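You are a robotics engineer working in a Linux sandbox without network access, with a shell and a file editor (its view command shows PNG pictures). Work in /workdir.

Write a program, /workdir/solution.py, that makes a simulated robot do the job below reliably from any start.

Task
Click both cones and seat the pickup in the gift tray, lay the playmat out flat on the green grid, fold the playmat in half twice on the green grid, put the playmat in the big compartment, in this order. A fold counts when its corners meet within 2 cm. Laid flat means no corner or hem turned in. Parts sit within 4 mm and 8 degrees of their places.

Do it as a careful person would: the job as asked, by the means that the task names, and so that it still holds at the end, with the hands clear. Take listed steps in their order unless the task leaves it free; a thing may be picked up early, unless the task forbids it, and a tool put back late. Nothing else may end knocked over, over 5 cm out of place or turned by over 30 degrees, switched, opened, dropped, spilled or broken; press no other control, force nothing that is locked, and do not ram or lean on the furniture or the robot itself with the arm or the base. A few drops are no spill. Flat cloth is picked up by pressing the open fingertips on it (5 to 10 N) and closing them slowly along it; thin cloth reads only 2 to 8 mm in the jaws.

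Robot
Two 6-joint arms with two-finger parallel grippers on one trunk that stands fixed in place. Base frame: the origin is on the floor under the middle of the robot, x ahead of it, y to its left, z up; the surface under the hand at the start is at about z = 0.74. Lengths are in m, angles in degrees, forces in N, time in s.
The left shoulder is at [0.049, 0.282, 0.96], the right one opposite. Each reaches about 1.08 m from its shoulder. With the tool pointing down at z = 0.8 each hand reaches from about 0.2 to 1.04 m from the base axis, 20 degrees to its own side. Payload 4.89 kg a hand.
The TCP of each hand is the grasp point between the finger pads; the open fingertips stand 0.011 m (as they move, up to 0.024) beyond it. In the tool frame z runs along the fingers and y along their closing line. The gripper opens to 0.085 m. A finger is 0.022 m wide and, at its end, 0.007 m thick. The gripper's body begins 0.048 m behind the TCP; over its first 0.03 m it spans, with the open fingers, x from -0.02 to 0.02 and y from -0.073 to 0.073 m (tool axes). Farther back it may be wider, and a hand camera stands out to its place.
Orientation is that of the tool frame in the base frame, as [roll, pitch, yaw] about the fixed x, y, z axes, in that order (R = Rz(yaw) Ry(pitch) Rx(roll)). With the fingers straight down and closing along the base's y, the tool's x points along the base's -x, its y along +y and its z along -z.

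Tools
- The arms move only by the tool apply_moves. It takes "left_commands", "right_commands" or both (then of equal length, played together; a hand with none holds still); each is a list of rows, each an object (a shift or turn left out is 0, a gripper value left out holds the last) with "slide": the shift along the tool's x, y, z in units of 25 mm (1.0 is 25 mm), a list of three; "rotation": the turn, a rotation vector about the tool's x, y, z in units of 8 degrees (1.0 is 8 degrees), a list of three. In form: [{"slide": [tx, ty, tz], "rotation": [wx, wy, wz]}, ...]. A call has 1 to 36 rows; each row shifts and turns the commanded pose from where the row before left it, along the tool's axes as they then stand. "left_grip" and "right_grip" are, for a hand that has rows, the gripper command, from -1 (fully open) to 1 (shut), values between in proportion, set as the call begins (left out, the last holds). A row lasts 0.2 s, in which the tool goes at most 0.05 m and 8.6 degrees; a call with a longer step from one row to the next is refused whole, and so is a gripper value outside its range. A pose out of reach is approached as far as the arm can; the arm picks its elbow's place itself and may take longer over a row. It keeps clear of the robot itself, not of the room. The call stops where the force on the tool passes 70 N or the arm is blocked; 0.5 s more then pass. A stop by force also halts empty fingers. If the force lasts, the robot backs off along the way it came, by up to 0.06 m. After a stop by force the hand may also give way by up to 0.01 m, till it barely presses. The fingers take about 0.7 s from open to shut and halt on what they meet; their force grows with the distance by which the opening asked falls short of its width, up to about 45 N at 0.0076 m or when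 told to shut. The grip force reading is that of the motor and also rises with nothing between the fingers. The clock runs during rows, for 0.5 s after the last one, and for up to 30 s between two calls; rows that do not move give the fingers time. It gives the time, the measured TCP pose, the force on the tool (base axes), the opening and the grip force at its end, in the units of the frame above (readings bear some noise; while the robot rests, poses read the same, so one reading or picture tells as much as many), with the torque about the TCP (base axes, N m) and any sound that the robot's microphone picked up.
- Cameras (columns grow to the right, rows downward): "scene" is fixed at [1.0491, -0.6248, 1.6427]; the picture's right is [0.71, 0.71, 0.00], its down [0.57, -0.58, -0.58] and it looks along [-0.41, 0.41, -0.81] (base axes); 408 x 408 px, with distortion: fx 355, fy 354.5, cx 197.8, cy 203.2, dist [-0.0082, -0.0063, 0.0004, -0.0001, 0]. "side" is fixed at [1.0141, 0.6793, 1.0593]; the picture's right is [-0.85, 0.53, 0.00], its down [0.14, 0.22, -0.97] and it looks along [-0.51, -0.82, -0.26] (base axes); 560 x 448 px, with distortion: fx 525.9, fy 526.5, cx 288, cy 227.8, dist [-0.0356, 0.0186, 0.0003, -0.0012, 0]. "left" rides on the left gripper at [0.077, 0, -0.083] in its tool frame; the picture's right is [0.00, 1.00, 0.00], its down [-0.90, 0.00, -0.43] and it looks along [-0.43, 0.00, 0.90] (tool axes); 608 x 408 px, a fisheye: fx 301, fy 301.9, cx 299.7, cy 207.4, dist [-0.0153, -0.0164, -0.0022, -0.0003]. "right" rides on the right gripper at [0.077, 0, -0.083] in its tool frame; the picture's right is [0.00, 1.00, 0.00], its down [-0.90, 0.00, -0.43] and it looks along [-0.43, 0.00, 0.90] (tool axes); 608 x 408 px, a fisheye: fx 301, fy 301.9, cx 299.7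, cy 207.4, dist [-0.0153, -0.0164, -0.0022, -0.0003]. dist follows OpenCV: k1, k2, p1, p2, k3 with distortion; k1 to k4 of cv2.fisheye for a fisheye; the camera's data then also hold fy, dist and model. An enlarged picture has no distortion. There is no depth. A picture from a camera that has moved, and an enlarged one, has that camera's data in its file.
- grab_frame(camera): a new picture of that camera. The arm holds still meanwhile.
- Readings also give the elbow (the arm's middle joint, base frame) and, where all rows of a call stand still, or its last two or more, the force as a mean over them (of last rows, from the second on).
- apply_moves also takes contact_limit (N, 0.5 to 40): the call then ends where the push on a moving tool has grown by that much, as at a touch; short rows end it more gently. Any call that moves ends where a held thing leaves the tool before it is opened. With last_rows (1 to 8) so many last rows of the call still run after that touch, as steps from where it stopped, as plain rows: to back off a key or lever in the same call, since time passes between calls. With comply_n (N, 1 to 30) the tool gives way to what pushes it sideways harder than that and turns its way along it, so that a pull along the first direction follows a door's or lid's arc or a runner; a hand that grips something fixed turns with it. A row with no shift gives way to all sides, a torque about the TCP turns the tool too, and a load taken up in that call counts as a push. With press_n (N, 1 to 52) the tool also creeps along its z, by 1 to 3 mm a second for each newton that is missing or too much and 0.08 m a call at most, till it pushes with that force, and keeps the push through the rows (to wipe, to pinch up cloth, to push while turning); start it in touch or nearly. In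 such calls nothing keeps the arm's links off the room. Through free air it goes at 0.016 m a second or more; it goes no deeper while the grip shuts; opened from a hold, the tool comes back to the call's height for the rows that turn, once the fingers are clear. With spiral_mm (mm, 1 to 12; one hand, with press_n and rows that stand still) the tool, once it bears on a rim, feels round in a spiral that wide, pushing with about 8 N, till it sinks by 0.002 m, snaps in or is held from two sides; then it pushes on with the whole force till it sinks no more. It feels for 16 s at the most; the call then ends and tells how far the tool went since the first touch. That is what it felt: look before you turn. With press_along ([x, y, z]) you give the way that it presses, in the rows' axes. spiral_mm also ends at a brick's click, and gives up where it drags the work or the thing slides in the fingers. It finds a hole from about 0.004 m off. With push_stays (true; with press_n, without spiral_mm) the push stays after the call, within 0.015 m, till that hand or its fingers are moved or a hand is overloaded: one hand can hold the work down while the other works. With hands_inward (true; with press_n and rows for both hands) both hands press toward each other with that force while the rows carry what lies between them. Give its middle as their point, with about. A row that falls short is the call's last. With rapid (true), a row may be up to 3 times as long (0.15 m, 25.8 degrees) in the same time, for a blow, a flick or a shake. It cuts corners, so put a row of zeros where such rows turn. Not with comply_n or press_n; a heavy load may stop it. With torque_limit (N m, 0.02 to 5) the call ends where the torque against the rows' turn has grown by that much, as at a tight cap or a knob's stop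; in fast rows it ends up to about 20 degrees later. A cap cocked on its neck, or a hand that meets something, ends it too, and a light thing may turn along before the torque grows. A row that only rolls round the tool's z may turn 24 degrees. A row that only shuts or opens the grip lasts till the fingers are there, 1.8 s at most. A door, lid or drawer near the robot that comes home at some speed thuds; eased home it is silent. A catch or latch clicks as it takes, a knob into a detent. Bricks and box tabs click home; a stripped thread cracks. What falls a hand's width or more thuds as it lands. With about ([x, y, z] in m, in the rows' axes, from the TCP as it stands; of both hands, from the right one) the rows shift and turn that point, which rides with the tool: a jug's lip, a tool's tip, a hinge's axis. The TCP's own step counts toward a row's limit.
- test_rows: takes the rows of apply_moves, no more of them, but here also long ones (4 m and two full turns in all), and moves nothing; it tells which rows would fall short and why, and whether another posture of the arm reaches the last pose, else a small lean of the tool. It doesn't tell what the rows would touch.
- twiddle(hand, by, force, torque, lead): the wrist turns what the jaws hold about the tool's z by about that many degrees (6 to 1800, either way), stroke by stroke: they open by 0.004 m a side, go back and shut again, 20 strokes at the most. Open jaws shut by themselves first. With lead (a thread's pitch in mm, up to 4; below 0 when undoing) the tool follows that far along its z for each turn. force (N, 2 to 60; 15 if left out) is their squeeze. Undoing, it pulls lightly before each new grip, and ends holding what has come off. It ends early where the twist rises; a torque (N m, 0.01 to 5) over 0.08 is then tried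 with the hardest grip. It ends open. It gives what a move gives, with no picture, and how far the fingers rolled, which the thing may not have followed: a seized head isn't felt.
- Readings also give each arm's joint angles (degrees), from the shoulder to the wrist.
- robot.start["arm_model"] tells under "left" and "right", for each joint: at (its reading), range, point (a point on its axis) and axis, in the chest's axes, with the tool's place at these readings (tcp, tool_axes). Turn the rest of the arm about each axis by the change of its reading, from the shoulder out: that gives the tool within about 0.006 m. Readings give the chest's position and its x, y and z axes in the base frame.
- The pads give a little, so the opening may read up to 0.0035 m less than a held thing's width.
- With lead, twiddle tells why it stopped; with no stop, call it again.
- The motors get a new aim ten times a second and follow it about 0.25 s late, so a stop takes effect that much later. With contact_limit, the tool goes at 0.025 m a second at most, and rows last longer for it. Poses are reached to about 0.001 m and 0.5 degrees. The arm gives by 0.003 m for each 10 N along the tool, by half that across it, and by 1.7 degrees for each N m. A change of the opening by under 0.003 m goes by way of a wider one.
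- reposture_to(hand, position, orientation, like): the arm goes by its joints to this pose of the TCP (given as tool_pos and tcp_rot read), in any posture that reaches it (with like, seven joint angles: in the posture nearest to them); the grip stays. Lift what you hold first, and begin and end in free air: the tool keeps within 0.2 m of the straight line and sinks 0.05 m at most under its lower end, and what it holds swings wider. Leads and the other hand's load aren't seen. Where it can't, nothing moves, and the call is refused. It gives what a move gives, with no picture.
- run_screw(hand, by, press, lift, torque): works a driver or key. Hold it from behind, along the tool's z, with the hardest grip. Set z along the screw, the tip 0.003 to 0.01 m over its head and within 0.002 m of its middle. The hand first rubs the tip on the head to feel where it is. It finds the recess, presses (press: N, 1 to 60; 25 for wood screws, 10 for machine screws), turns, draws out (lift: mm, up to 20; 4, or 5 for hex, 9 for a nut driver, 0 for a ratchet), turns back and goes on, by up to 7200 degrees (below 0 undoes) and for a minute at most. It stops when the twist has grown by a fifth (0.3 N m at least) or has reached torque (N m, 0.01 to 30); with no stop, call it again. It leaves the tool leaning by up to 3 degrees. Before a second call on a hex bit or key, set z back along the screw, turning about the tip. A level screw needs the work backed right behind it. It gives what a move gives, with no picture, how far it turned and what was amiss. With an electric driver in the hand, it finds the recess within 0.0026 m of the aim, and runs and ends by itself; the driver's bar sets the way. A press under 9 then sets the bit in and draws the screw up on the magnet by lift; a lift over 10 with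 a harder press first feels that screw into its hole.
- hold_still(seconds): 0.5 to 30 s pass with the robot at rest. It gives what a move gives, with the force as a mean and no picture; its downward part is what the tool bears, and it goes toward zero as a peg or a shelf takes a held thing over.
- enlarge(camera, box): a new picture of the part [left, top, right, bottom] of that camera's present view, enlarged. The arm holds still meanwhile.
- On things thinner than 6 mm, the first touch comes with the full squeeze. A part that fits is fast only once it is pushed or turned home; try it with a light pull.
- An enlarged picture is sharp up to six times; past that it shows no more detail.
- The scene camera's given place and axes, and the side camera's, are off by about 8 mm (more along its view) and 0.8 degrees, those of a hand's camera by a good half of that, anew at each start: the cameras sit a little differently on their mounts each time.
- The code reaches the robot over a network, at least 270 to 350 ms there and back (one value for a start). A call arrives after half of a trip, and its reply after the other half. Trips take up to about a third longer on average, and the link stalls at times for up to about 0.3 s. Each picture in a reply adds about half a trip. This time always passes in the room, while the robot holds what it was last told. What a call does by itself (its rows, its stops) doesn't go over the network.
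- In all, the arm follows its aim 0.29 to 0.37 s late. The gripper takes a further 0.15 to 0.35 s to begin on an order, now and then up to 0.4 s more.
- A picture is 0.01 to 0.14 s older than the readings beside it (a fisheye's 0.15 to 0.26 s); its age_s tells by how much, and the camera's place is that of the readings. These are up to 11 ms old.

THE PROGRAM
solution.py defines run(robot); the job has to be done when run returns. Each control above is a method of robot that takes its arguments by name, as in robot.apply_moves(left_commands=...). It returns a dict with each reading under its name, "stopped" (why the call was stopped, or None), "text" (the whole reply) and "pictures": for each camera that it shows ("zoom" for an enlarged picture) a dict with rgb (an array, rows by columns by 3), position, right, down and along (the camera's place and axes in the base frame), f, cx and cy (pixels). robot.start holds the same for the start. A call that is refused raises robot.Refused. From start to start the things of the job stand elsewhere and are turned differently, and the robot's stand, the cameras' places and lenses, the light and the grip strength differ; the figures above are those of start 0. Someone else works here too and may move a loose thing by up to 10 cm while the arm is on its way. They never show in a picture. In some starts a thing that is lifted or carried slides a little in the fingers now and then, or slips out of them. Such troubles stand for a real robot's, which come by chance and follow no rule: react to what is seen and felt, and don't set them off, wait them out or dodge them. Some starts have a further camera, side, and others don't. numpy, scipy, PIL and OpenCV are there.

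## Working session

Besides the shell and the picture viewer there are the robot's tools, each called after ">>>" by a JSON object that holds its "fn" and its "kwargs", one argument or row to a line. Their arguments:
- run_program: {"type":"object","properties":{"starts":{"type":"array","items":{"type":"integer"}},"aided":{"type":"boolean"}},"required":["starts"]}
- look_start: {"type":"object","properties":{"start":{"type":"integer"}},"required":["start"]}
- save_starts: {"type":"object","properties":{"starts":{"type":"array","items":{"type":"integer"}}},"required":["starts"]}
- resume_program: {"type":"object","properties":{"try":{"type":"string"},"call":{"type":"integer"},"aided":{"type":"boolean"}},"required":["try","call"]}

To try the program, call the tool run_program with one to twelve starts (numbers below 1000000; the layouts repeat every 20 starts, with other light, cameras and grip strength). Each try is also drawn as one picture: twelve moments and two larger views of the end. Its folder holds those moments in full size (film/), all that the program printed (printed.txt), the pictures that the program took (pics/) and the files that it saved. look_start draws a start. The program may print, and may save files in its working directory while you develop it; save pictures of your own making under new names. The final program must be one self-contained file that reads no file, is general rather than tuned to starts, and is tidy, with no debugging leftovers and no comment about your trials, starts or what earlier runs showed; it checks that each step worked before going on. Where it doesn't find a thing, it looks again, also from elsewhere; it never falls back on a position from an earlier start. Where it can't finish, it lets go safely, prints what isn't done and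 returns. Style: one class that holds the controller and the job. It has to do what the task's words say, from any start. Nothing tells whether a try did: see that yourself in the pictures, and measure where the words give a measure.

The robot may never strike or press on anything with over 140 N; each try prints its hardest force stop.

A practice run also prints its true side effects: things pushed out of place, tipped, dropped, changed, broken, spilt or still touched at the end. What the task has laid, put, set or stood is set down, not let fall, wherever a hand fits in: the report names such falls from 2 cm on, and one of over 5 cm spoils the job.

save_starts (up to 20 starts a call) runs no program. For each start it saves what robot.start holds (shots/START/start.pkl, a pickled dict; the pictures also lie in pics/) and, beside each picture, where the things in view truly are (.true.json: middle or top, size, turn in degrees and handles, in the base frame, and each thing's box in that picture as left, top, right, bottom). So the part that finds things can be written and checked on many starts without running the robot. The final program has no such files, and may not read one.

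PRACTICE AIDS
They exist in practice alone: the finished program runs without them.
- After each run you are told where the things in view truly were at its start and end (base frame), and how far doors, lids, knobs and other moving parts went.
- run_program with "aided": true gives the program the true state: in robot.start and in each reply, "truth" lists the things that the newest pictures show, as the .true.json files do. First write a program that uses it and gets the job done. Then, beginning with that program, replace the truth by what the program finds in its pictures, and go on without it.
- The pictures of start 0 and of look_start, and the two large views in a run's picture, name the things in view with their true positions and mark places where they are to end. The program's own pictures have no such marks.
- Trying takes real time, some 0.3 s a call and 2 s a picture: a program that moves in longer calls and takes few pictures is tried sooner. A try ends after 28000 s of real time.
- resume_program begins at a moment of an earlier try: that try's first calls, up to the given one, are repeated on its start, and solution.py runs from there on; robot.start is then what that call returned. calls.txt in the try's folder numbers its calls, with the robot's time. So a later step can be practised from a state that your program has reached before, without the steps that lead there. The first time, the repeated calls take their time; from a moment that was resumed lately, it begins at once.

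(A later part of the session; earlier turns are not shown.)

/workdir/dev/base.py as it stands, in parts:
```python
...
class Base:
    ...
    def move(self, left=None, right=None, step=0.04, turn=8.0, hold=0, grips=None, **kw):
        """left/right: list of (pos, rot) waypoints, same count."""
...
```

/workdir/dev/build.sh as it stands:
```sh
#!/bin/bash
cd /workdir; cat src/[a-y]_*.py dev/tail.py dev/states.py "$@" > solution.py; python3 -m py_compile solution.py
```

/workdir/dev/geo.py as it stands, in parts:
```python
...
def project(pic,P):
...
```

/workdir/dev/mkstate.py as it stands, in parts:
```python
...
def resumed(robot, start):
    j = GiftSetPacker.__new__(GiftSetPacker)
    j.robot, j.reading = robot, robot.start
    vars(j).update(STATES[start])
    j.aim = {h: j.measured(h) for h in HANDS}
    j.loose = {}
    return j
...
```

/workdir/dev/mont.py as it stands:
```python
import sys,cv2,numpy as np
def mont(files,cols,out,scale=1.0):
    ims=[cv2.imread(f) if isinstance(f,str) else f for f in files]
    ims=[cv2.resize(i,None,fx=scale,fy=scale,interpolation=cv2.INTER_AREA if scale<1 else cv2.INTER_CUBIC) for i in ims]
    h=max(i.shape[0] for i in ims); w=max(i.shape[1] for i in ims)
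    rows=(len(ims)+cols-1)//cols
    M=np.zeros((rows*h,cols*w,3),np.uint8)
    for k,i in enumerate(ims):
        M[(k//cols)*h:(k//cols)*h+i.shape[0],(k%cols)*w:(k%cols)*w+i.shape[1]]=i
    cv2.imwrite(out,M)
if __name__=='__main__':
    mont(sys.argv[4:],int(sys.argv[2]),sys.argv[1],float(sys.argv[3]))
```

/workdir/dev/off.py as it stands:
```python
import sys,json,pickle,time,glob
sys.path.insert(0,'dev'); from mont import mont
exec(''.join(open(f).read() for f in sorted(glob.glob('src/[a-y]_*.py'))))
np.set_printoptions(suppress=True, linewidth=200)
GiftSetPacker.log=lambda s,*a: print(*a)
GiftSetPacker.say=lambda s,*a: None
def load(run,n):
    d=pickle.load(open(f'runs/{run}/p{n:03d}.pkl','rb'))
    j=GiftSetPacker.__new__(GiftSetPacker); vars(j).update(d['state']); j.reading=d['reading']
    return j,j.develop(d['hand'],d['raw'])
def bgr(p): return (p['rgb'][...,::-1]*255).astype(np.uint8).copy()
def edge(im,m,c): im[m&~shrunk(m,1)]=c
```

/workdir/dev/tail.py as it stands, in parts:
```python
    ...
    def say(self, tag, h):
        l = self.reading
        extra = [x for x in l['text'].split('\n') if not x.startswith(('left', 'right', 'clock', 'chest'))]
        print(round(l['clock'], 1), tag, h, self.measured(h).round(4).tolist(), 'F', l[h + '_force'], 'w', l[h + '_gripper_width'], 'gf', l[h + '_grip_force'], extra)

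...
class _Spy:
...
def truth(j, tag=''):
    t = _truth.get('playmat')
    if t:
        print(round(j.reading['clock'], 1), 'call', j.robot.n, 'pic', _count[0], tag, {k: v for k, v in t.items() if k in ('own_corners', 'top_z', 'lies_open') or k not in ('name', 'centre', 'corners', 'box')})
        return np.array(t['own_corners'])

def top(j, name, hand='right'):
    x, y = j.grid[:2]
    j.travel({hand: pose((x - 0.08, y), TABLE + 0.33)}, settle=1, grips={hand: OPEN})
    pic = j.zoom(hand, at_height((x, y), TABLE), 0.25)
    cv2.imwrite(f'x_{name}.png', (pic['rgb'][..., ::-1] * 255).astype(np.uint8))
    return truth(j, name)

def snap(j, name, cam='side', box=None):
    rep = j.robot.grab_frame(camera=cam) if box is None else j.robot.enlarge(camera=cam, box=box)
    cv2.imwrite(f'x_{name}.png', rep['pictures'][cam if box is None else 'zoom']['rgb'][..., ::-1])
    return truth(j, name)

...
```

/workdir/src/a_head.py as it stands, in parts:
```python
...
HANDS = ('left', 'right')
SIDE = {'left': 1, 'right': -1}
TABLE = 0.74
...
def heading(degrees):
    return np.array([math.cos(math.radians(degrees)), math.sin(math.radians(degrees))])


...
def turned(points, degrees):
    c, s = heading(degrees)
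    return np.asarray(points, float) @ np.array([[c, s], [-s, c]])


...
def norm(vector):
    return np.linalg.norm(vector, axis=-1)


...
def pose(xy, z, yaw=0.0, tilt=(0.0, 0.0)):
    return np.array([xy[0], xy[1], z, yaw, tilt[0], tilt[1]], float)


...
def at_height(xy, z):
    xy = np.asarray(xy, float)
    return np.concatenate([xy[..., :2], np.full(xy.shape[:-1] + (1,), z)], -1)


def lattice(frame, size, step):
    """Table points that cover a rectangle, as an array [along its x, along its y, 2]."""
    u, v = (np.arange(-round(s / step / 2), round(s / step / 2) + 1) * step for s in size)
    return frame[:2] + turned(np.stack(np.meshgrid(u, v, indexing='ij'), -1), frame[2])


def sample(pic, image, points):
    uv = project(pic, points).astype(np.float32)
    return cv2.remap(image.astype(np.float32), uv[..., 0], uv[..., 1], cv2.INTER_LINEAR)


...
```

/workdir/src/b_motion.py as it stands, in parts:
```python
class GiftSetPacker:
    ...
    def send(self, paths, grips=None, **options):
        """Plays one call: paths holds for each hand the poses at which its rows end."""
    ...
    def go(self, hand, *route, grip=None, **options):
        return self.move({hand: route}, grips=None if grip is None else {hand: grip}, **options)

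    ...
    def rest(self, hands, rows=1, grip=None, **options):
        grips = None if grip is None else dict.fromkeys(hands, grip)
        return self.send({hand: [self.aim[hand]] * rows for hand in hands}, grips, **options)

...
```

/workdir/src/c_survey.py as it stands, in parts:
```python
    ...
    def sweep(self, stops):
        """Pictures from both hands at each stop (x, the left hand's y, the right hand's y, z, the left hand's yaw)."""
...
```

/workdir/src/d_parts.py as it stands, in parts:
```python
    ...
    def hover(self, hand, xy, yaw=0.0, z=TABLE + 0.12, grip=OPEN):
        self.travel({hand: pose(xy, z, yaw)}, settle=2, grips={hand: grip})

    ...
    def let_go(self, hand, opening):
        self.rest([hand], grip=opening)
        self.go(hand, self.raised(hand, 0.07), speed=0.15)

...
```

>>> {"fn": "resume_program", "kwargs": {
  "try": "016_start0",
  "call": 133,
  "aided": true
}}

```text
start 0: the program ran to its end; ended at 305 s after 15 calls; force stops 0; side effects: none; picture: runs/017_start0/film.png
truly, at the start (base frame, m): gift tray middle [0.636, -0.456, 0.76], turned -161.0 degrees; mini pickup middle [0.458, 0.245, 0.753], turned -110.0 degrees; traffic cone middle [0.635, -0.048, 0.76], turned 138.0 degrees; traffic cone middle [0.498, 0.142, 0.76], turned -6.0 degrees; playmat middle [0.842, 0.239, 0.76], its own corners [[0.79, 0.345, 0.745], [0.774, 0.167, 0.746], [0.895, 0.133, 0.778], [0.919, 0.321, 0.745]], 29% lying open; green grid top [0.6, -0.09, 0.74], turned 90.0 degrees; big compartment top [0.648, -0.492, 0.744], turned -161.0 degrees; toy tray middle [0.559, 0.29, 0.746], turned -81.0 degrees; mat tray middle [0.841, 0.243, 0.757], turned -101.0 degrees; red plug middle [0.545, 0.483,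 0.746], turned 0.0 degrees; green plug middle [0.595, 0.508, 0.746], turned 0.0 degrees; yellow plug middle [0.445, 0.478, 0.746], turned 0.0 degrees; supply switch middle [0.74, 0.57, 0.815], turned to -12.0 degrees (shut -12.0, open 12.0); black plug middle [0.495, 0.525, 0.746], turned 0.0 degrees
truly, at the end (base frame, m): gift tray middle [0.635, -0.456, 0.76], turned -160.0 degrees; mini pickup middle [0.599, -0.348, 0.775], turned -161.0 degrees; traffic cone middle [0.523, -0.375, 0.79], turned 138.0 degrees; traffic cone middle [0.67, -0.322, 0.79], turned -8.0 degrees; playmat middle [0.581, -0.116, 0.744], its own corners [[0.448, 0.072, 0.743], [0.458, -0.266, 0.756], [0.704, -0.273, 0.741], [0.722, 0.049, 0.741]], 84% lying open; green grid top [0.6, -0.09, 0.74], turned 90.0 degrees; big compartment top [0.648, -0.492, 0.744], turned -160.0 degrees
truly, parts that move: supply switch turns from -12 (shut) to 12 (open) degrees: -12 at the start, -12 to -12 on the way, -12 at the end
273.5 pinch pressed left [0.4648, 0.0628, 0.7637, -89.8003, 0.2007, -0.1993] F [-1.6, 3.5, 10.2] w 0.0405 gf 1.3 []
273.5 pinch pressed right [0.4655, -0.2172, 0.7652, 89.9997, -0.2, 0.2] F [-1.2, -0.2, 8.9] w 0.04 gf 1.2 []
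279.5 pinch shut left [0.465, 0.0624, 0.7657, -89.6998, -0.099, -0.2005] F [0.7, -1.6, 6.8] w 0.0028 gf 10.9 []
279.5 pinch shut right [0.466, -0.2174, 0.7674, 90.0002, -0.1, -0.2] F [-0.3, 0.5, 6.8] w 0.0031 gf 10.6 []
279.5 call 4 pic 0 c0left {'top_z': 0.774, 'own_corners': [[0.465, 0.076, 0.74], [0.456, -0.232, 0.741], [0.678, -0.259, 0.741], [0.718, 0.064, 0.741]], 'lies_open': 0.82}
279.5 call 5 pic 0 c0right {'top_z': 0.774, 'own_corners': [[0.465, 0.076, 0.74], [0.456, -0.232, 0.741], [0.678, -0.259, 0.741], [0.718, 0.064, 0.741]], 'lies_open': 0.82}
284.1 up left [0.7168, 0.0467, 1.0683, -90.1995, 0.3007, 0.199] F [-0.3, 0.0, 0.2] w 0.0028 gf 11.3 []
284.1 up right [0.7195, -0.2262, 1.0657, 90.0, -0.1, -0.0] F [-0.3, -0.8, 0.2] w 0.0026 gf 6.6 []
285.9 stretch left [0.7179, 0.0564, 1.0686, -90.1997, 0.3003, 0.099] F [0.6, 0.6, -0.2] w 0.0028 gf 11.1 ["stopped in row 1 (right hand): the force on the tool changed by as much as was asked; the commanded pose now lies on the row's line, as far along as the tool got"]
285.9 stretch right [0.7198, -0.2381, 1.0663, 90.0, -0.1, -0.0] F [0.1, 0.4, -0.8] w 0.0026 gf 6.7 ["stopped in row 1 (right hand): the force on the tool changed by as much as was asked; the commanded pose now lies on the row's line, as far along as the tool got"]
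285.9 call 8 pic 0 c1 {'top_z': 1.057, 'own_corners': [[0.717, 0.07, 1.043], [0.697, -0.268, 1.035], [0.749, -0.269, 0.79], [0.701, 0.043, 0.785]], 'lies_open': 0.12}
291.6 call 10 pic 0 c2 {'top_z': 0.775, 'own_corners': [[0.468, 0.066, 0.744], [0.459, -0.257, 0.758], [0.704, -0.273, 0.741], [0.721, 0.05, 0.741]], 'lies_open': 0.82}
303.8 call 15 pic 1 c3 {'top_z': 0.773, 'own_corners': [[0.448, 0.072, 0.743], [0.458, -0.266, 0.756], [0.704, -0.273, 0.741], [0.722, 0.049, 0.741]], 'lies_open': 0.84}
```

```bash
cd /workdir; python3 dev/mont.py /tmp/m.png 3 1 runs/017_start0/x_c*.png
```

```text
(no output)
```

View /tmp/m.png

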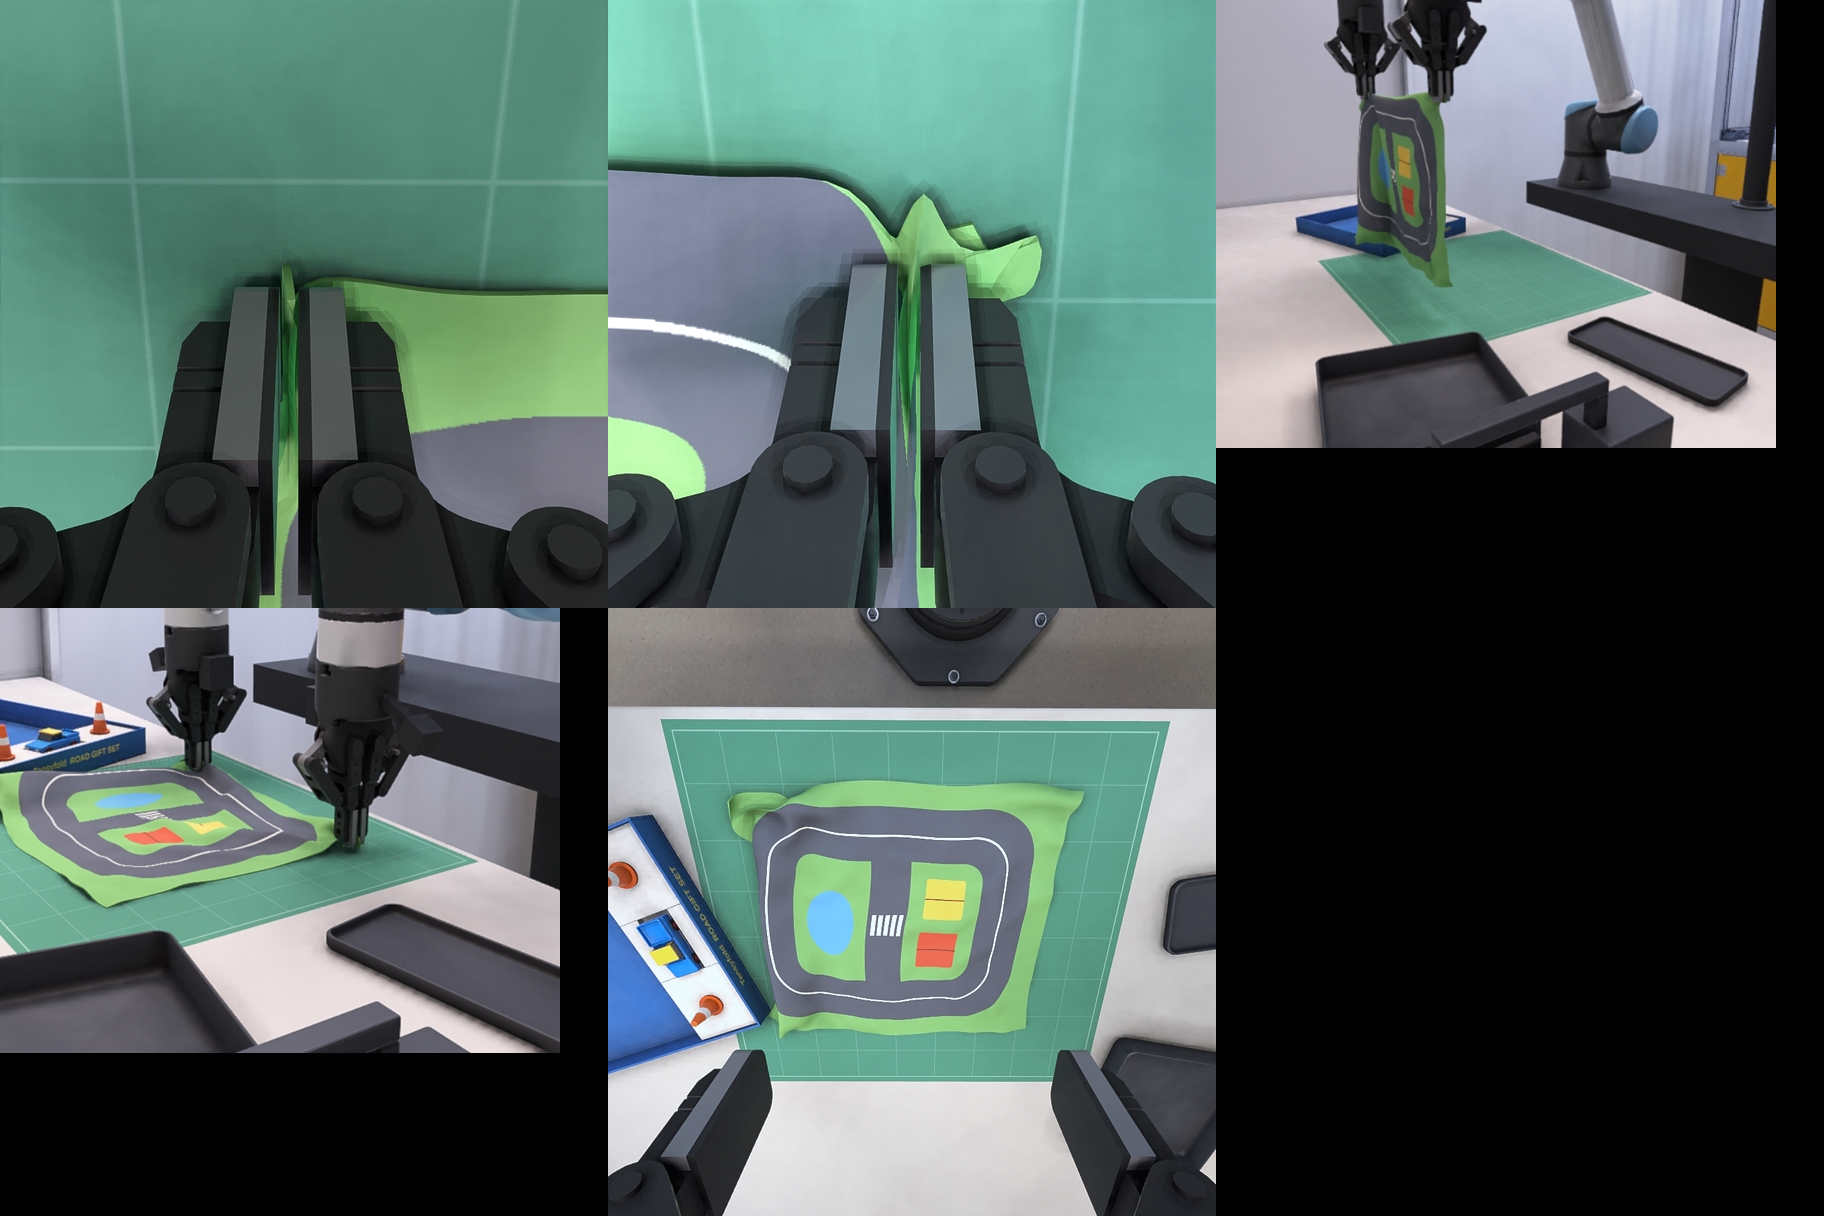

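```bash
cd /workdir && tail -16 runs/017_start0/calls.txt; cat > dev/e13.py <<'E'
def run(robot):
    j = resumed(_Spy(robot), 0)
    x, y = j.grid[:2]
    def both(px, half, z, **kw):
        return {h: [pose((a, y + SIDE[h] * half), b, -90 * SIDE[h]) for a, b in zip(px, z)] for h in HANDS}
    snap(j, 'c0', 'scene', [130, 70, 290, 230])
    j.move(both([x + 0.12], 0.2, [TABLE + 0.33]), contact_limit=4)
    for h in HANDS: j.say('stretch', h)
    snap(j, 'c1', 'scene', [130, 70, 290, 230])
    snap(j, 'c2', 'side', [80, 70, 300, 290])
    half = (j.aim['left'][1] - j.aim['right'][1]) / 2 - 0.002
    path = both([x + 0.06, x + 0.06, x + 0.14, x + 0.14, x + 0.06, x + 0.06, x + 0.12, x + 0.12, x + 0.12, x + 0.12, x + 0.12], half, [TABLE + 0.36] * 11)
    j.send(path, rapid=True)
    for h in HANDS: j.say('shaken', h)
    snap(j, 'c3', 'scene', [130, 70, 290, 230])
    snap(j, 'c4', 'side', [80, 50, 300, 270])
    snap(j, 'c5', 'right')
E
dev/build.sh dev/e13.py
```

```text
133 266.6 s enlarge
134 271.7 s apply_moves
135 273.5 s apply_moves
136 279.5 s apply_moves
137 279.8 s enlarge
138 280.3 s enlarge
139 284.1 s apply_moves
140 285.9 s apply_moves
141 286.2 s grab_frame
142 291.6 s apply_moves
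143 291.9 s enlarge
144 295.1 s apply_moves
145 296.5 s apply_moves
146 300.1 s apply_moves
147 303.8 s apply_moves
148 304.2 s enlarge
```

>>> {"fn": "resume_program", "kwargs": {
  "try": "017_start0",
  "call": 141,
  "aided": true
}}

```text
start 0: the program ran to its end; ended at 294 s after 8 calls; force stops 0; side effects: play mat is still touched; picture: runs/018_start0/film.png
truly, at the start (base frame, m): gift tray middle [0.636, -0.456, 0.76], turned -161.0 degrees; mini pickup middle [0.458, 0.245, 0.753], turned -110.0 degrees; traffic cone middle [0.635, -0.048, 0.76], turned 138.0 degrees; traffic cone middle [0.498, 0.142, 0.76], turned -6.0 degrees; playmat middle [0.842, 0.239, 0.76], its own corners [[0.79, 0.345, 0.745], [0.774, 0.167, 0.746], [0.895, 0.133, 0.778], [0.919, 0.321, 0.745]], 29% lying open; green grid top [0.6, -0.09, 0.74], turned 90.0 degrees; big compartment top [0.648, -0.492, 0.744], turned -161.0 degrees; toy tray middle [0.559, 0.29, 0.746], turned -81.0 degrees; mat tray middle [0.841, 0.243, 0.757], turned -101.0 degrees; red plug middle [0.545, 0.483, 0.746], turned 0.0 degrees; green plug middle [0.595, 0.508, 0.746], turned 0.0 degrees; yellow plug middle [0.445, 0.478, 0.746], turned 0.0 degrees; supply switch middle [0.74, 0.57, 0.815], turned to -12.0 degrees (shut -12.0, open 12.0); black plug middle [0.495, 0.525, 0.746], turned 0.0 degrees
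truly, at the end (base frame, m): gift tray middle [0.635, -0.456, 0.76], turned -160.0 degrees; mini pickup middle [0.599, -0.348, 0.775], turned -161.0 degrees; traffic cone middle [0.523, -0.375, 0.79], turned 138.0 degrees; traffic cone middle [0.67, -0.322, 0.79], turned -8.0 degrees; playmat middle [0.723, -0.122, 0.959], its own corners [[0.721, 0.073, 1.074], [0.704, -0.271, 1.066], [0.7, -0.283, 0.827], [0.711, 0.039, 0.816]], 10% lying open; green grid top [0.6, -0.09, 0.74], turned 90.0 degrees; big compartment top [0.648, -0.492, 0.744], turned -160.0 degrees; mat tray middle [0.841, 0.243, 0.757], turned -101.0 degrees
truly, parts that move: supply switch turns from -12 (shut) to 12 (open) degrees: -12 at the start, -12 to -12 on the way, -12 at the end
286.2 call 1 pic 0 c0 {'top_z': 1.057, 'own_corners': [[0.717, 0.07, 1.043], [0.697, -0.268, 1.035], [0.759, -0.267, 0.791], [0.708, 0.043, 0.785]], 'lies_open': 0.11}
288.4 stretch left [0.7181, 0.0603, 1.0687, -90.1998, 0.2003, 0.0993] F [0.4, -0.2, 0.2] w 0.0028 gf 10.6 ["stopped in row 1 (left hand): the force on the tool changed by as much as was asked; the commanded pose now lies on the row's line, as far along as the tool got"]
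288.4 stretch right [0.719, -0.2417, 1.0678, 90.0, 0.0, -0.0] F [0.4, 0.8, -0.9] w 0.0024 gf 6.1 ["stopped in row 1 (left hand): the force on the tool changed by as much as was asked; the commanded pose now lies on the row's line, as far along as the tool got"]
288.4 call 3 pic 0 c1 {'top_z': 1.057, 'own_corners': [[0.718, 0.075, 1.042], [0.7, -0.273, 1.033], [0.756, -0.271, 0.791], [0.692, 0.035, 0.786]], 'lies_open': 0.11}
288.4 call 4 pic 0 c2 {'top_z': 1.057, 'own_corners': [[0.718, 0.075, 1.042], [0.699, -0.272, 1.033], [0.731, -0.274, 0.79], [0.71, 0.038, 0.784]], 'lies_open': 0.1}
292.7 shaken left [0.7218, 0.0583, 1.1003, -89.6998, -0.099, -0.2005] F [0.1, -0.5, -0.5] w 0.0028 gf 10.2 []
292.7 shaken right [0.7235, -0.2402, 1.1019, 89.9002, 0.2002, 0.0997] F [0.5, 0.4, -0.5] w 0.0024 gf 6.4 []
292.7 call 6 pic 0 c3 {'top_z': 1.091, 'own_corners': [[0.721, 0.073, 1.074], [0.707, -0.273, 1.064], [0.808, -0.281, 0.838], [0.737, 0.038, 0.817]], 'lies_open': 0.19}
292.7 call 7 pic 0 c4 {'top_z': 1.091, 'own_corners': [[0.721, 0.073, 1.074], [0.704, -0.271, 1.065], [0.696, -0.283, 0.827], [0.689, 0.039, 0.819]], 'lies_open': 0.13}
292.7 call 8 pic 0 c5 {'top_z': 1.091, 'own_corners': [[0.721, 0.073, 1.074], [0.705, -0.271, 1.064], [0.75, -0.283, 0.827], [0.725, 0.038, 0.816]], 'lies_open': 0.13}
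```

```bash
cd /workdir; python3 dev/mont.py /tmp/m.png 3 1 runs/018_start0/x_c*.png
```

```text
(no output)
```

View /tmp/m.png

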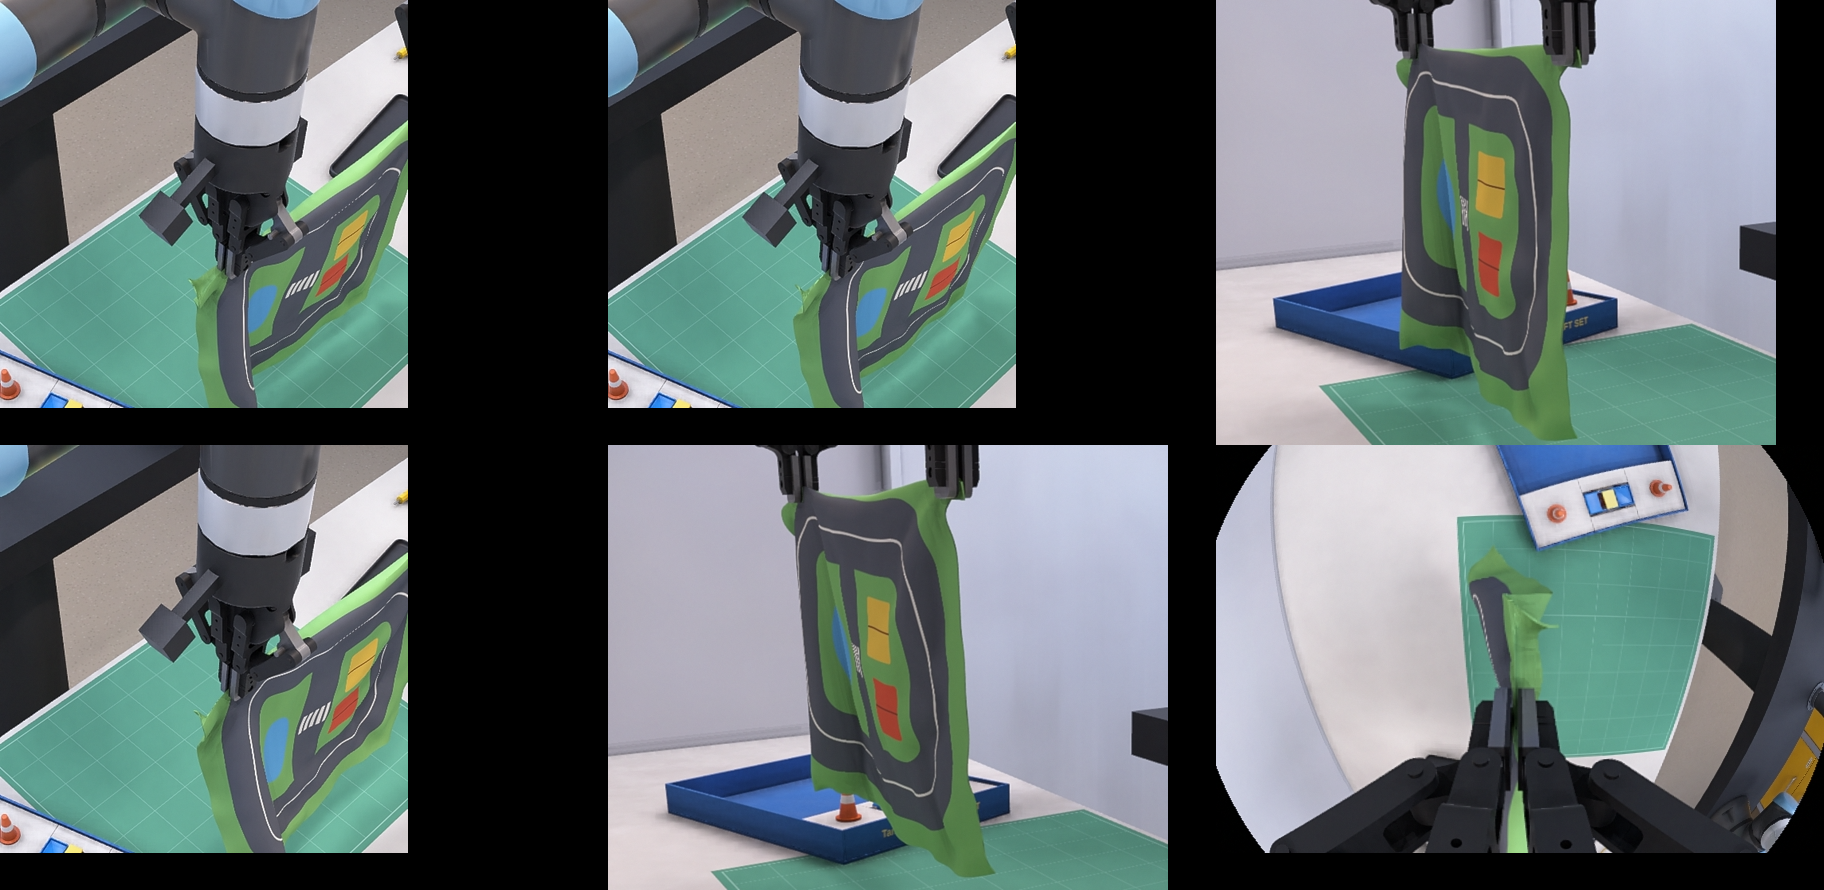

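```bash
cd /workdir
cat > dev/e14.py <<'E'
def run(robot):
    j = resumed(_Spy(robot), 0)
    h = 'left'
    mt = np.array([0.841, 0.243, -11.0])
    at = mt[:2] + turned((-0.003, -0.066), mt[2])
    yaw = mt[2] + 90
    j.hover(h, at, yaw, TABLE + 0.12, 0.05)
    j.go(h, pose(at, TABLE + 0.024 + 0.021, yaw), speed=0.1)
    j.say('down', h)
    snap(j, 'a0', 'left', [150, 100, 450, 400])
    j.rest([h], 1, grip=0.001)
    j.say('shut', h)
    snap(j, 'a1', 'left', [150, 100, 450, 400])
    x, y = j.grid[:2]
    way = heading(-115)
    j.go(h, pose(at, TABLE + 0.09, yaw), pose(at + 0.1 * way, TABLE + 0.1, yaw), pose(at + 0.25 * way, TABLE + 0.09, yaw), speed=0.13)
    snap(j, 'a2', 'scene', [200, 100, 400, 300])
    j.go(h, pose(at + 0.33 * way, TABLE + 0.07, yaw), pose(at + 0.38 * way, TABLE + 0.04, yaw), speed=0.13)
    j.say('pulled', h)
    snap(j, 'a3', 'scene', [200, 100, 400, 300])
    j.let_go(h, 0.06)
    top(j, 'a6', 'left')
E
dev/build.sh dev/e14.py
```

```text
(no output)
```

>>> {"fn": "resume_program", "kwargs": {
  "try": "009_start0",
  "call": 86,
  "aided": true
}}

```text
start 0: the program ran to its end; ended at 190 s after 14 calls; force stops 0; side effects: none; picture: runs/019_start0/film.png
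truly, at the start (base frame, m): gift tray middle [0.636, -0.456, 0.76], turned -161.0 degrees; mini pickup middle [0.458, 0.245, 0.753], turned -110.0 degrees; traffic cone middle [0.635, -0.048, 0.76], turned 138.0 degrees; traffic cone middle [0.498, 0.142, 0.76], turned -6.0 degrees; playmat middle [0.842, 0.239, 0.76], its own corners [[0.79, 0.345, 0.745], [0.774, 0.167, 0.746], [0.895, 0.133, 0.778], [0.919, 0.321, 0.745]], 29% lying open; green grid top [0.6, -0.09, 0.74], turned 90.0 degrees; big compartment top [0.648, -0.492, 0.744], turned -161.0 degrees; toy tray middle [0.559, 0.29, 0.746], turned -81.0 degrees; mat tray middle [0.841, 0.243, 0.757], turned -101.0 degrees; red plug middle [0.545, 0.483, 0.746], turned 0.0 degrees; green plug middle [0.595, 0.508, 0.746], turned 0.0 degrees; yellow plug middle [0.445, 0.478, 0.746], turned 0.0 degrees; supply switch middle [0.74, 0.57, 0.815], turned to -12.0 degrees (shut -12.0, open 12.0); black plug middle [0.495, 0.525, 0.746], turned 0.0 degrees
truly, at the end (base frame, m): gift tray middle [0.635, -0.456, 0.76], turned -160.0 degrees; mini pickup middle [0.599, -0.348, 0.775], turned -161.0 degrees; traffic cone middle [0.523, -0.375, 0.79], turned 138.0 degrees; traffic cone middle [0.67, -0.322, 0.79], turned -8.0 degrees; playmat middle [0.714, -0.047, 0.749], its own corners [[0.706, 0.146, 0.742], [0.668, -0.081, 0.741], [0.739, -0.077, 0.741], [0.848, 0.095, 0.742]], 46% lying open; green grid top [0.6, -0.09, 0.74], turned 90.0 degrees; big compartment top [0.648, -0.492, 0.744], turned -160.0 degrees
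truly, parts that move: supply switch turns from -12 (shut) to 12 (open) degrees: -12 at the start, -12 to -12 on the way, -12 at the end
166.5 down left [0.8244, 0.1775, 0.7853, 79.1, -0.0, -0.0] F [-0.2, -0.3, 0.3] w 0.0502 gf 0.1 []
166.5 call 3 pic 0 a0 {'top_z': 0.789, 'own_corners': [[0.79, 0.345, 0.745], [0.774, 0.168, 0.745], [0.897, 0.132, 0.779], [0.919, 0.321, 0.745]], 'lies_open': 0.29}
173.0 shut left [0.8245, 0.178, 0.7851, 79.1, -0.0, -0.0] F [0.5, 0.4, -0.7] w 0.0041 gf 11.2 []
173.0 call 5 pic 0 a1 {'top_z': 0.79, 'own_corners': [[0.79, 0.345, 0.745], [0.769, 0.163, 0.747], [0.897, 0.13, 0.78], [0.919, 0.32, 0.745]], 'lies_open': 0.29}
176.9 call 7 pic 0 a2 {'top_z': 0.818, 'own_corners': [[0.767, 0.255, 0.745], [0.708, 0.003, 0.741], [0.765, 0.025, 0.742], [0.9, 0.2, 0.745]], 'lies_open': 0.4}
179.8 pulled left [0.662, -0.1621, 0.7797, 79.1, 0.0982, -0.0189] F [0.9, 0.5, 1.9] w 0.0034 gf 8.3 []
179.8 call 9 pic 0 a3 {'top_z': 0.779, 'own_corners': [[0.706, 0.146, 0.742], [0.668, -0.082, 0.741], [0.737, -0.078, 0.741], [0.848, 0.094, 0.742]], 'lies_open': 0.44}
189.2 call 14 pic 1 a6 {'top_z': 0.779, 'own_corners': [[0.706, 0.146, 0.742], [0.668, -0.081, 0.741], [0.739, -0.077, 0.741], [0.848, 0.095, 0.742]], 'lies_open': 0.46}
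```

```bash
cd /workdir; python3 dev/mont.py /tmp/m.png 3 0.9 runs/019_start0/x_a*.png
```

```text
(no output)
```

View /tmp/m.png

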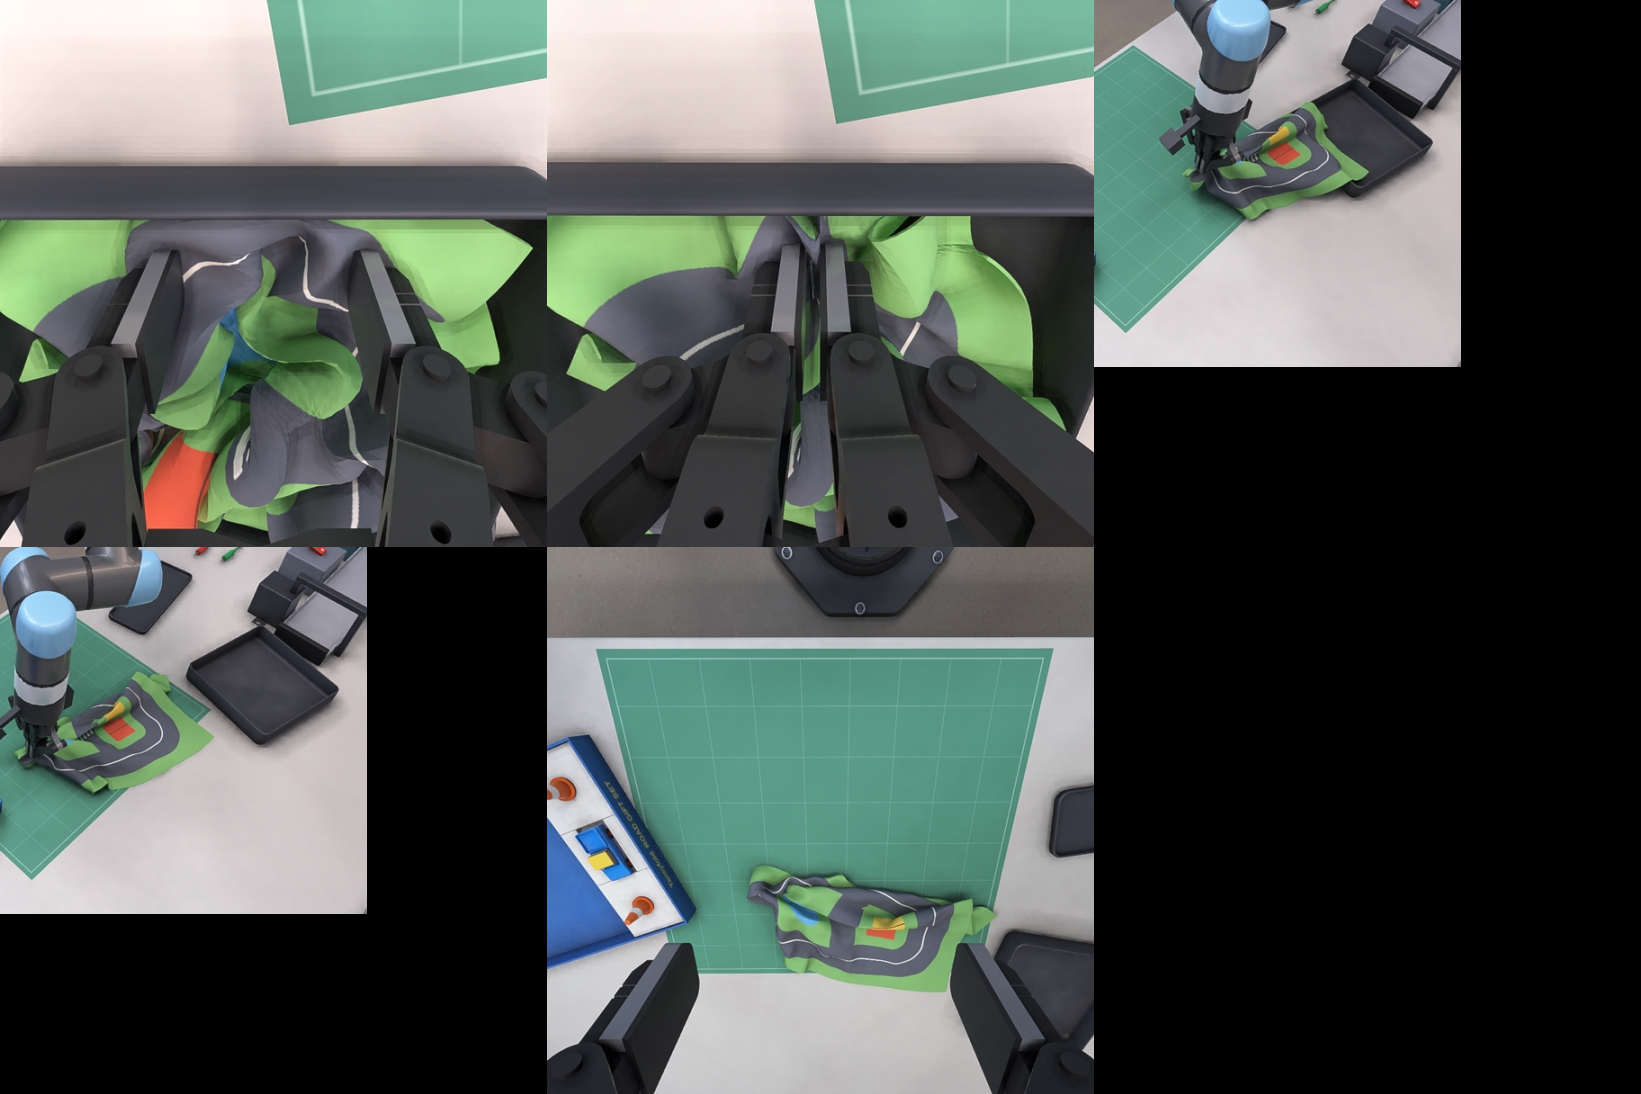

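```bash
cd /workdir && ls runs/01[0-9]_start0/p0*.pkl; python3 - <<'E'
import pickle
s=pickle.load(open('shots/0/start.pkl','rb'))
print({k:v for k,v in s['arm_model']['left'].items()})
E
cat > /tmp/t.py <<'E'
exec(open('dev/off.py').read())
ims=[]
for run in ('010','012','013','015','016','017','019'):
    j,p=load(run+'_start0',1)
    pts=lattice(j.grid,(0.56,0.6),0.001)
    im=sample(p,p['rgb'],at_height(pts,TABLE+0.002))
    ims.append((im[::-1,::-1,::-1]*255).astype(np.uint8))
    hsv=cv2.cvtColor(im,cv2.COLOR_RGB2HSV)
    if run=='017':
        for name,(a,b) in dict(road=(270,275),lime=(140,300),teal=(100,300),table=(520,300),road2=(380,280)).items(): print(name,hsv[a,b],im[a,b])
mont(ims,4,'/tmp/m.png',0.8)
E
python3 /tmp/t.py
```

```text
runs/010_start0/p001.pkl
runs/011_start0/p001.pkl
runs/011_start0/p002.pkl
runs/011_start0/p003.pkl
runs/011_start0/p004.pkl
runs/012_start0/p001.pkl
runs/013_start0/p001.pkl
runs/015_start0/p001.pkl
runs/016_start0/p001.pkl
runs/017_start0/p001.pkl
runs/019_start0/p001.pkl
{'at': [4.41, 10.46, 0.0, 93.97, 104.44, 89.98, 4.44], 'range': [[-170.0, 170.0], [-95.0, 112.0], [0.0, 0.0], [2.0, 164.0], [-66.0, 273.0], [-170.0, 170.0], [-175.0, 175.0]], 'point': [[0.06, 0.42, 0.0], [0.0494, 0.2824, 0.0], [0.0494, 0.2824, 0.0], [0.1364, 0.4071, 0.4179], [0.5149, 0.3779, 0.3203], [0.5051, 0.2513, 0.3203], [0.6049, 0.2436, 0.2203]], 'axis': [[0.0, 0.0, -1.0], [0.0768, 0.997, 0.0], [0.0, 0.0, 0.0], [0.0768, 0.997, 0.0], [-0.0768, -0.997, 0.0], [0.997, -0.0768, 0.0003], [-0.0002, 0.0003, 1.0]], 'slides': [False, False, False, False, False, False, False], 'tcp': [0.6049, 0.2436, 0.0782], 'tool_axes': [[-1.0, -0.0006, -0.0002], [-0.0006, 1.0, -0.0003], [0.0002, -0.0003, -1.0]]}
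road [190.84763      0.06841146   1.        ] [0.93158853 0.98763174 1.        ]
lime [109.54186      0.35558194   0.8266574 ] [0.58394814 0.8266574  0.53271294]
teal [162.59778     0.4261129   0.6338514] [0.3637591 0.6338514 0.5555147]
table [343.8052       0.01355125   0.8926938 ] [0.8926938 0.8805967 0.8838619]
road2 [226.6723       0.16019304   0.5175322 ] [0.43462715 0.45304275 0.5175322 ]
```

View /tmp/m.png

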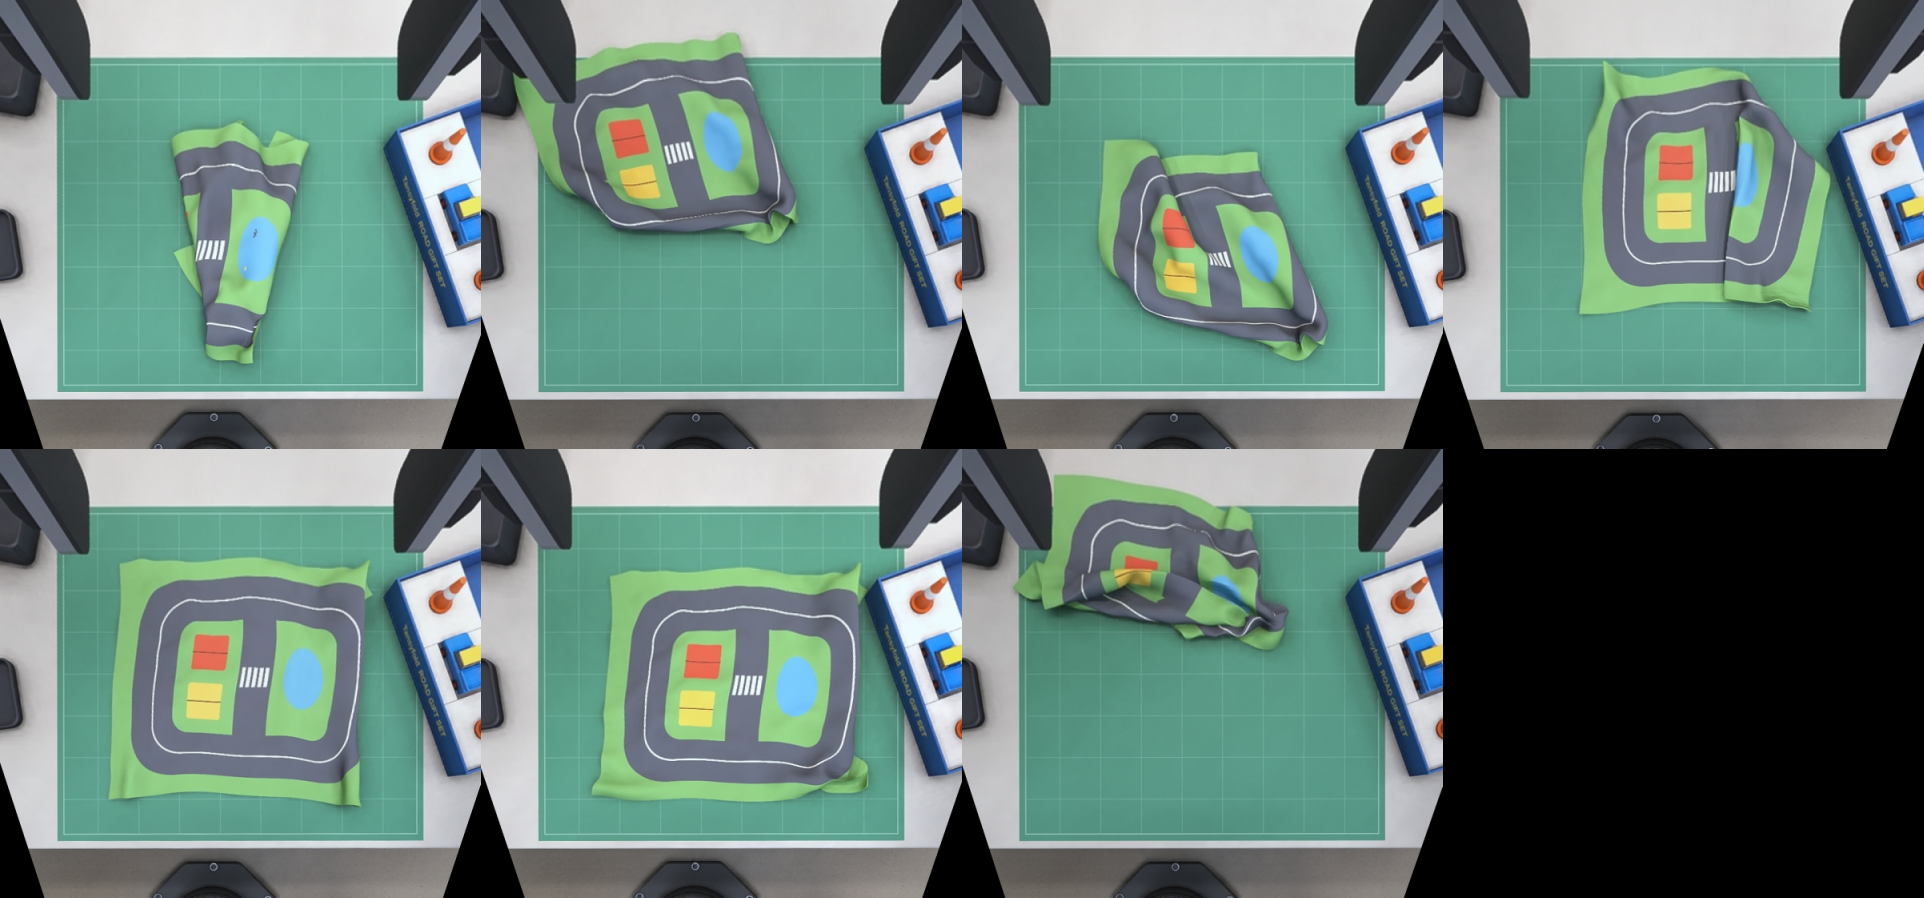

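```bash
cd /workdir && cat >> dev/tail.py <<'E'

def top(j, name, hand=None):
    x, y = j.grid[:2]
    pics = j.sweep([(x - 0.05, y + 0.15, y - 0.15, TABLE + 0.33, 0)])
    pts = at_height(lattice(j.grid, (0.56, 0.6), 0.001), TABLE + 0.002)
    ims = [sample(p, p['rgb'], pts) for p in pics]
    cost = [sample(p, p['hidden'], pts) * 5 + (np.abs(project(p, pts) - p['centre']) > p['centre'] - 8).any(-1) * 5 + norm(pts - p['position']) for p in pics]
    im = np.where((cost[0] < cost[1])[..., None], *ims)
    im = (im[::-1, ::-1, ::-1] * 255).astype(np.uint8).copy()
    c = truth(j, name)
    if c is not None:
        for k, p in enumerate(turned(c[:, :2] - j.grid[:2], -j.grid[2])):
            at = (int(round(300 - p[1] * 1000)), int(round(280 - p[0] * 1000)))
            cv2.circle(im, at, 4, (255, 0, 255), 1); cv2.putText(im, 'ABCD'[k], (at[0] + 5, at[1]), 0, 0.4, (255, 0, 255))
    cv2.imwrite(f'x_{name}.png', im)
    return c
E
cat > dev/e15.py <<'E'
def run(robot):
    j = resumed(_Spy(robot), 0)
    h = 'left'
    at, yaw = j.aim[h][:2], j.aim[h][3]
    x, y = j.grid[:2]
    j.go(h, pose(at, TABLE + 0.1, yaw), pose(at + 0.12 * heading(-100), TABLE + 0.15, yaw), pose((x + 0.15, y + 0.04), TABLE + 0.17, yaw - 20),
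         pose((x + 0.06, y - 0.02), TABLE + 0.16, yaw - 50), pose((x - 0.05, y - 0.03), TABLE + 0.11, yaw - 75), pose((x - 0.15, y - 0.03), TABLE + 0.045, yaw - 80), speed=0.15)
    j.let_go(h, 0.06)
    top(j, 'a6')
E
dev/build.sh dev/e15.py
```

```text
(no output)
```

>>> {"fn": "resume_program", "kwargs": {
  "try": "019_start0",
  "call": 91,
  "aided": true
}}

```text
start 0: the program ran to its end; ended at 188 s after 6 calls; force stops 0; side effects: none; picture: runs/020_start0/film.png
truly, at the start (base frame, m): gift tray middle [0.636, -0.456, 0.76], turned -161.0 degrees; mini pickup middle [0.458, 0.245, 0.753], turned -110.0 degrees; traffic cone middle [0.635, -0.048, 0.76], turned 138.0 degrees; traffic cone middle [0.498, 0.142, 0.76], turned -6.0 degrees; playmat middle [0.842, 0.239, 0.76], its own corners [[0.79, 0.345, 0.745], [0.774, 0.167, 0.746], [0.895, 0.133, 0.778], [0.919, 0.321, 0.745]], 29% lying open; green grid top [0.6, -0.09, 0.74], turned 90.0 degrees; big compartment top [0.648, -0.492, 0.744], turned -161.0 degrees; toy tray middle [0.559, 0.29, 0.746], turned -81.0 degrees; mat tray middle [0.841, 0.243, 0.757], turned -101.0 degrees; red plug middle [0.545, 0.483, 0.746], turned 0.0 degrees; green plug middle [0.595, 0.508, 0.746], turned 0.0 degrees; yellow plug middle [0.445, 0.478, 0.746], turned 0.0 degrees; supply switch middle [0.74, 0.57, 0.815], turned to -12.0 degrees (shut -12.0, open 12.0); black plug middle [0.495, 0.525, 0.746], turned 0.0 degrees
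truly, at the end (base frame, m): gift tray middle [0.635, -0.456, 0.76], turned -160.0 degrees; mini pickup middle [0.599, -0.348, 0.775], turned -161.0 degrees; traffic cone middle [0.523, -0.375, 0.79], turned 138.0 degrees; traffic cone middle [0.67, -0.322, 0.79], turned -8.0 degrees; playmat middle [0.571, -0.084, 0.75], its own corners [[0.69, 0.072, 0.741], [0.499, -0.113, 0.741], [0.542, -0.212, 0.741], [0.761, -0.079, 0.741]], 45% lying open; green grid top [0.6, -0.09, 0.74], turned 90.0 degrees; big compartment top [0.648, -0.492, 0.744], turned -160.0 degrees; toy tray middle [0.559, 0.29, 0.746], turned -81.0 degrees
truly, parts that move: supply switch turns from -12 (shut) to 12 (open) degrees: -12 at the start, -12 to -12 on the way, -12 at the end
186.3 call 6 pic 2 a6 {'top_z': 0.782, 'own_corners': [[0.69, 0.072, 0.741], [0.499, -0.113, 0.741], [0.542, -0.212, 0.741], [0.761, -0.079, 0.741]], 'lies_open': 0.45}
```

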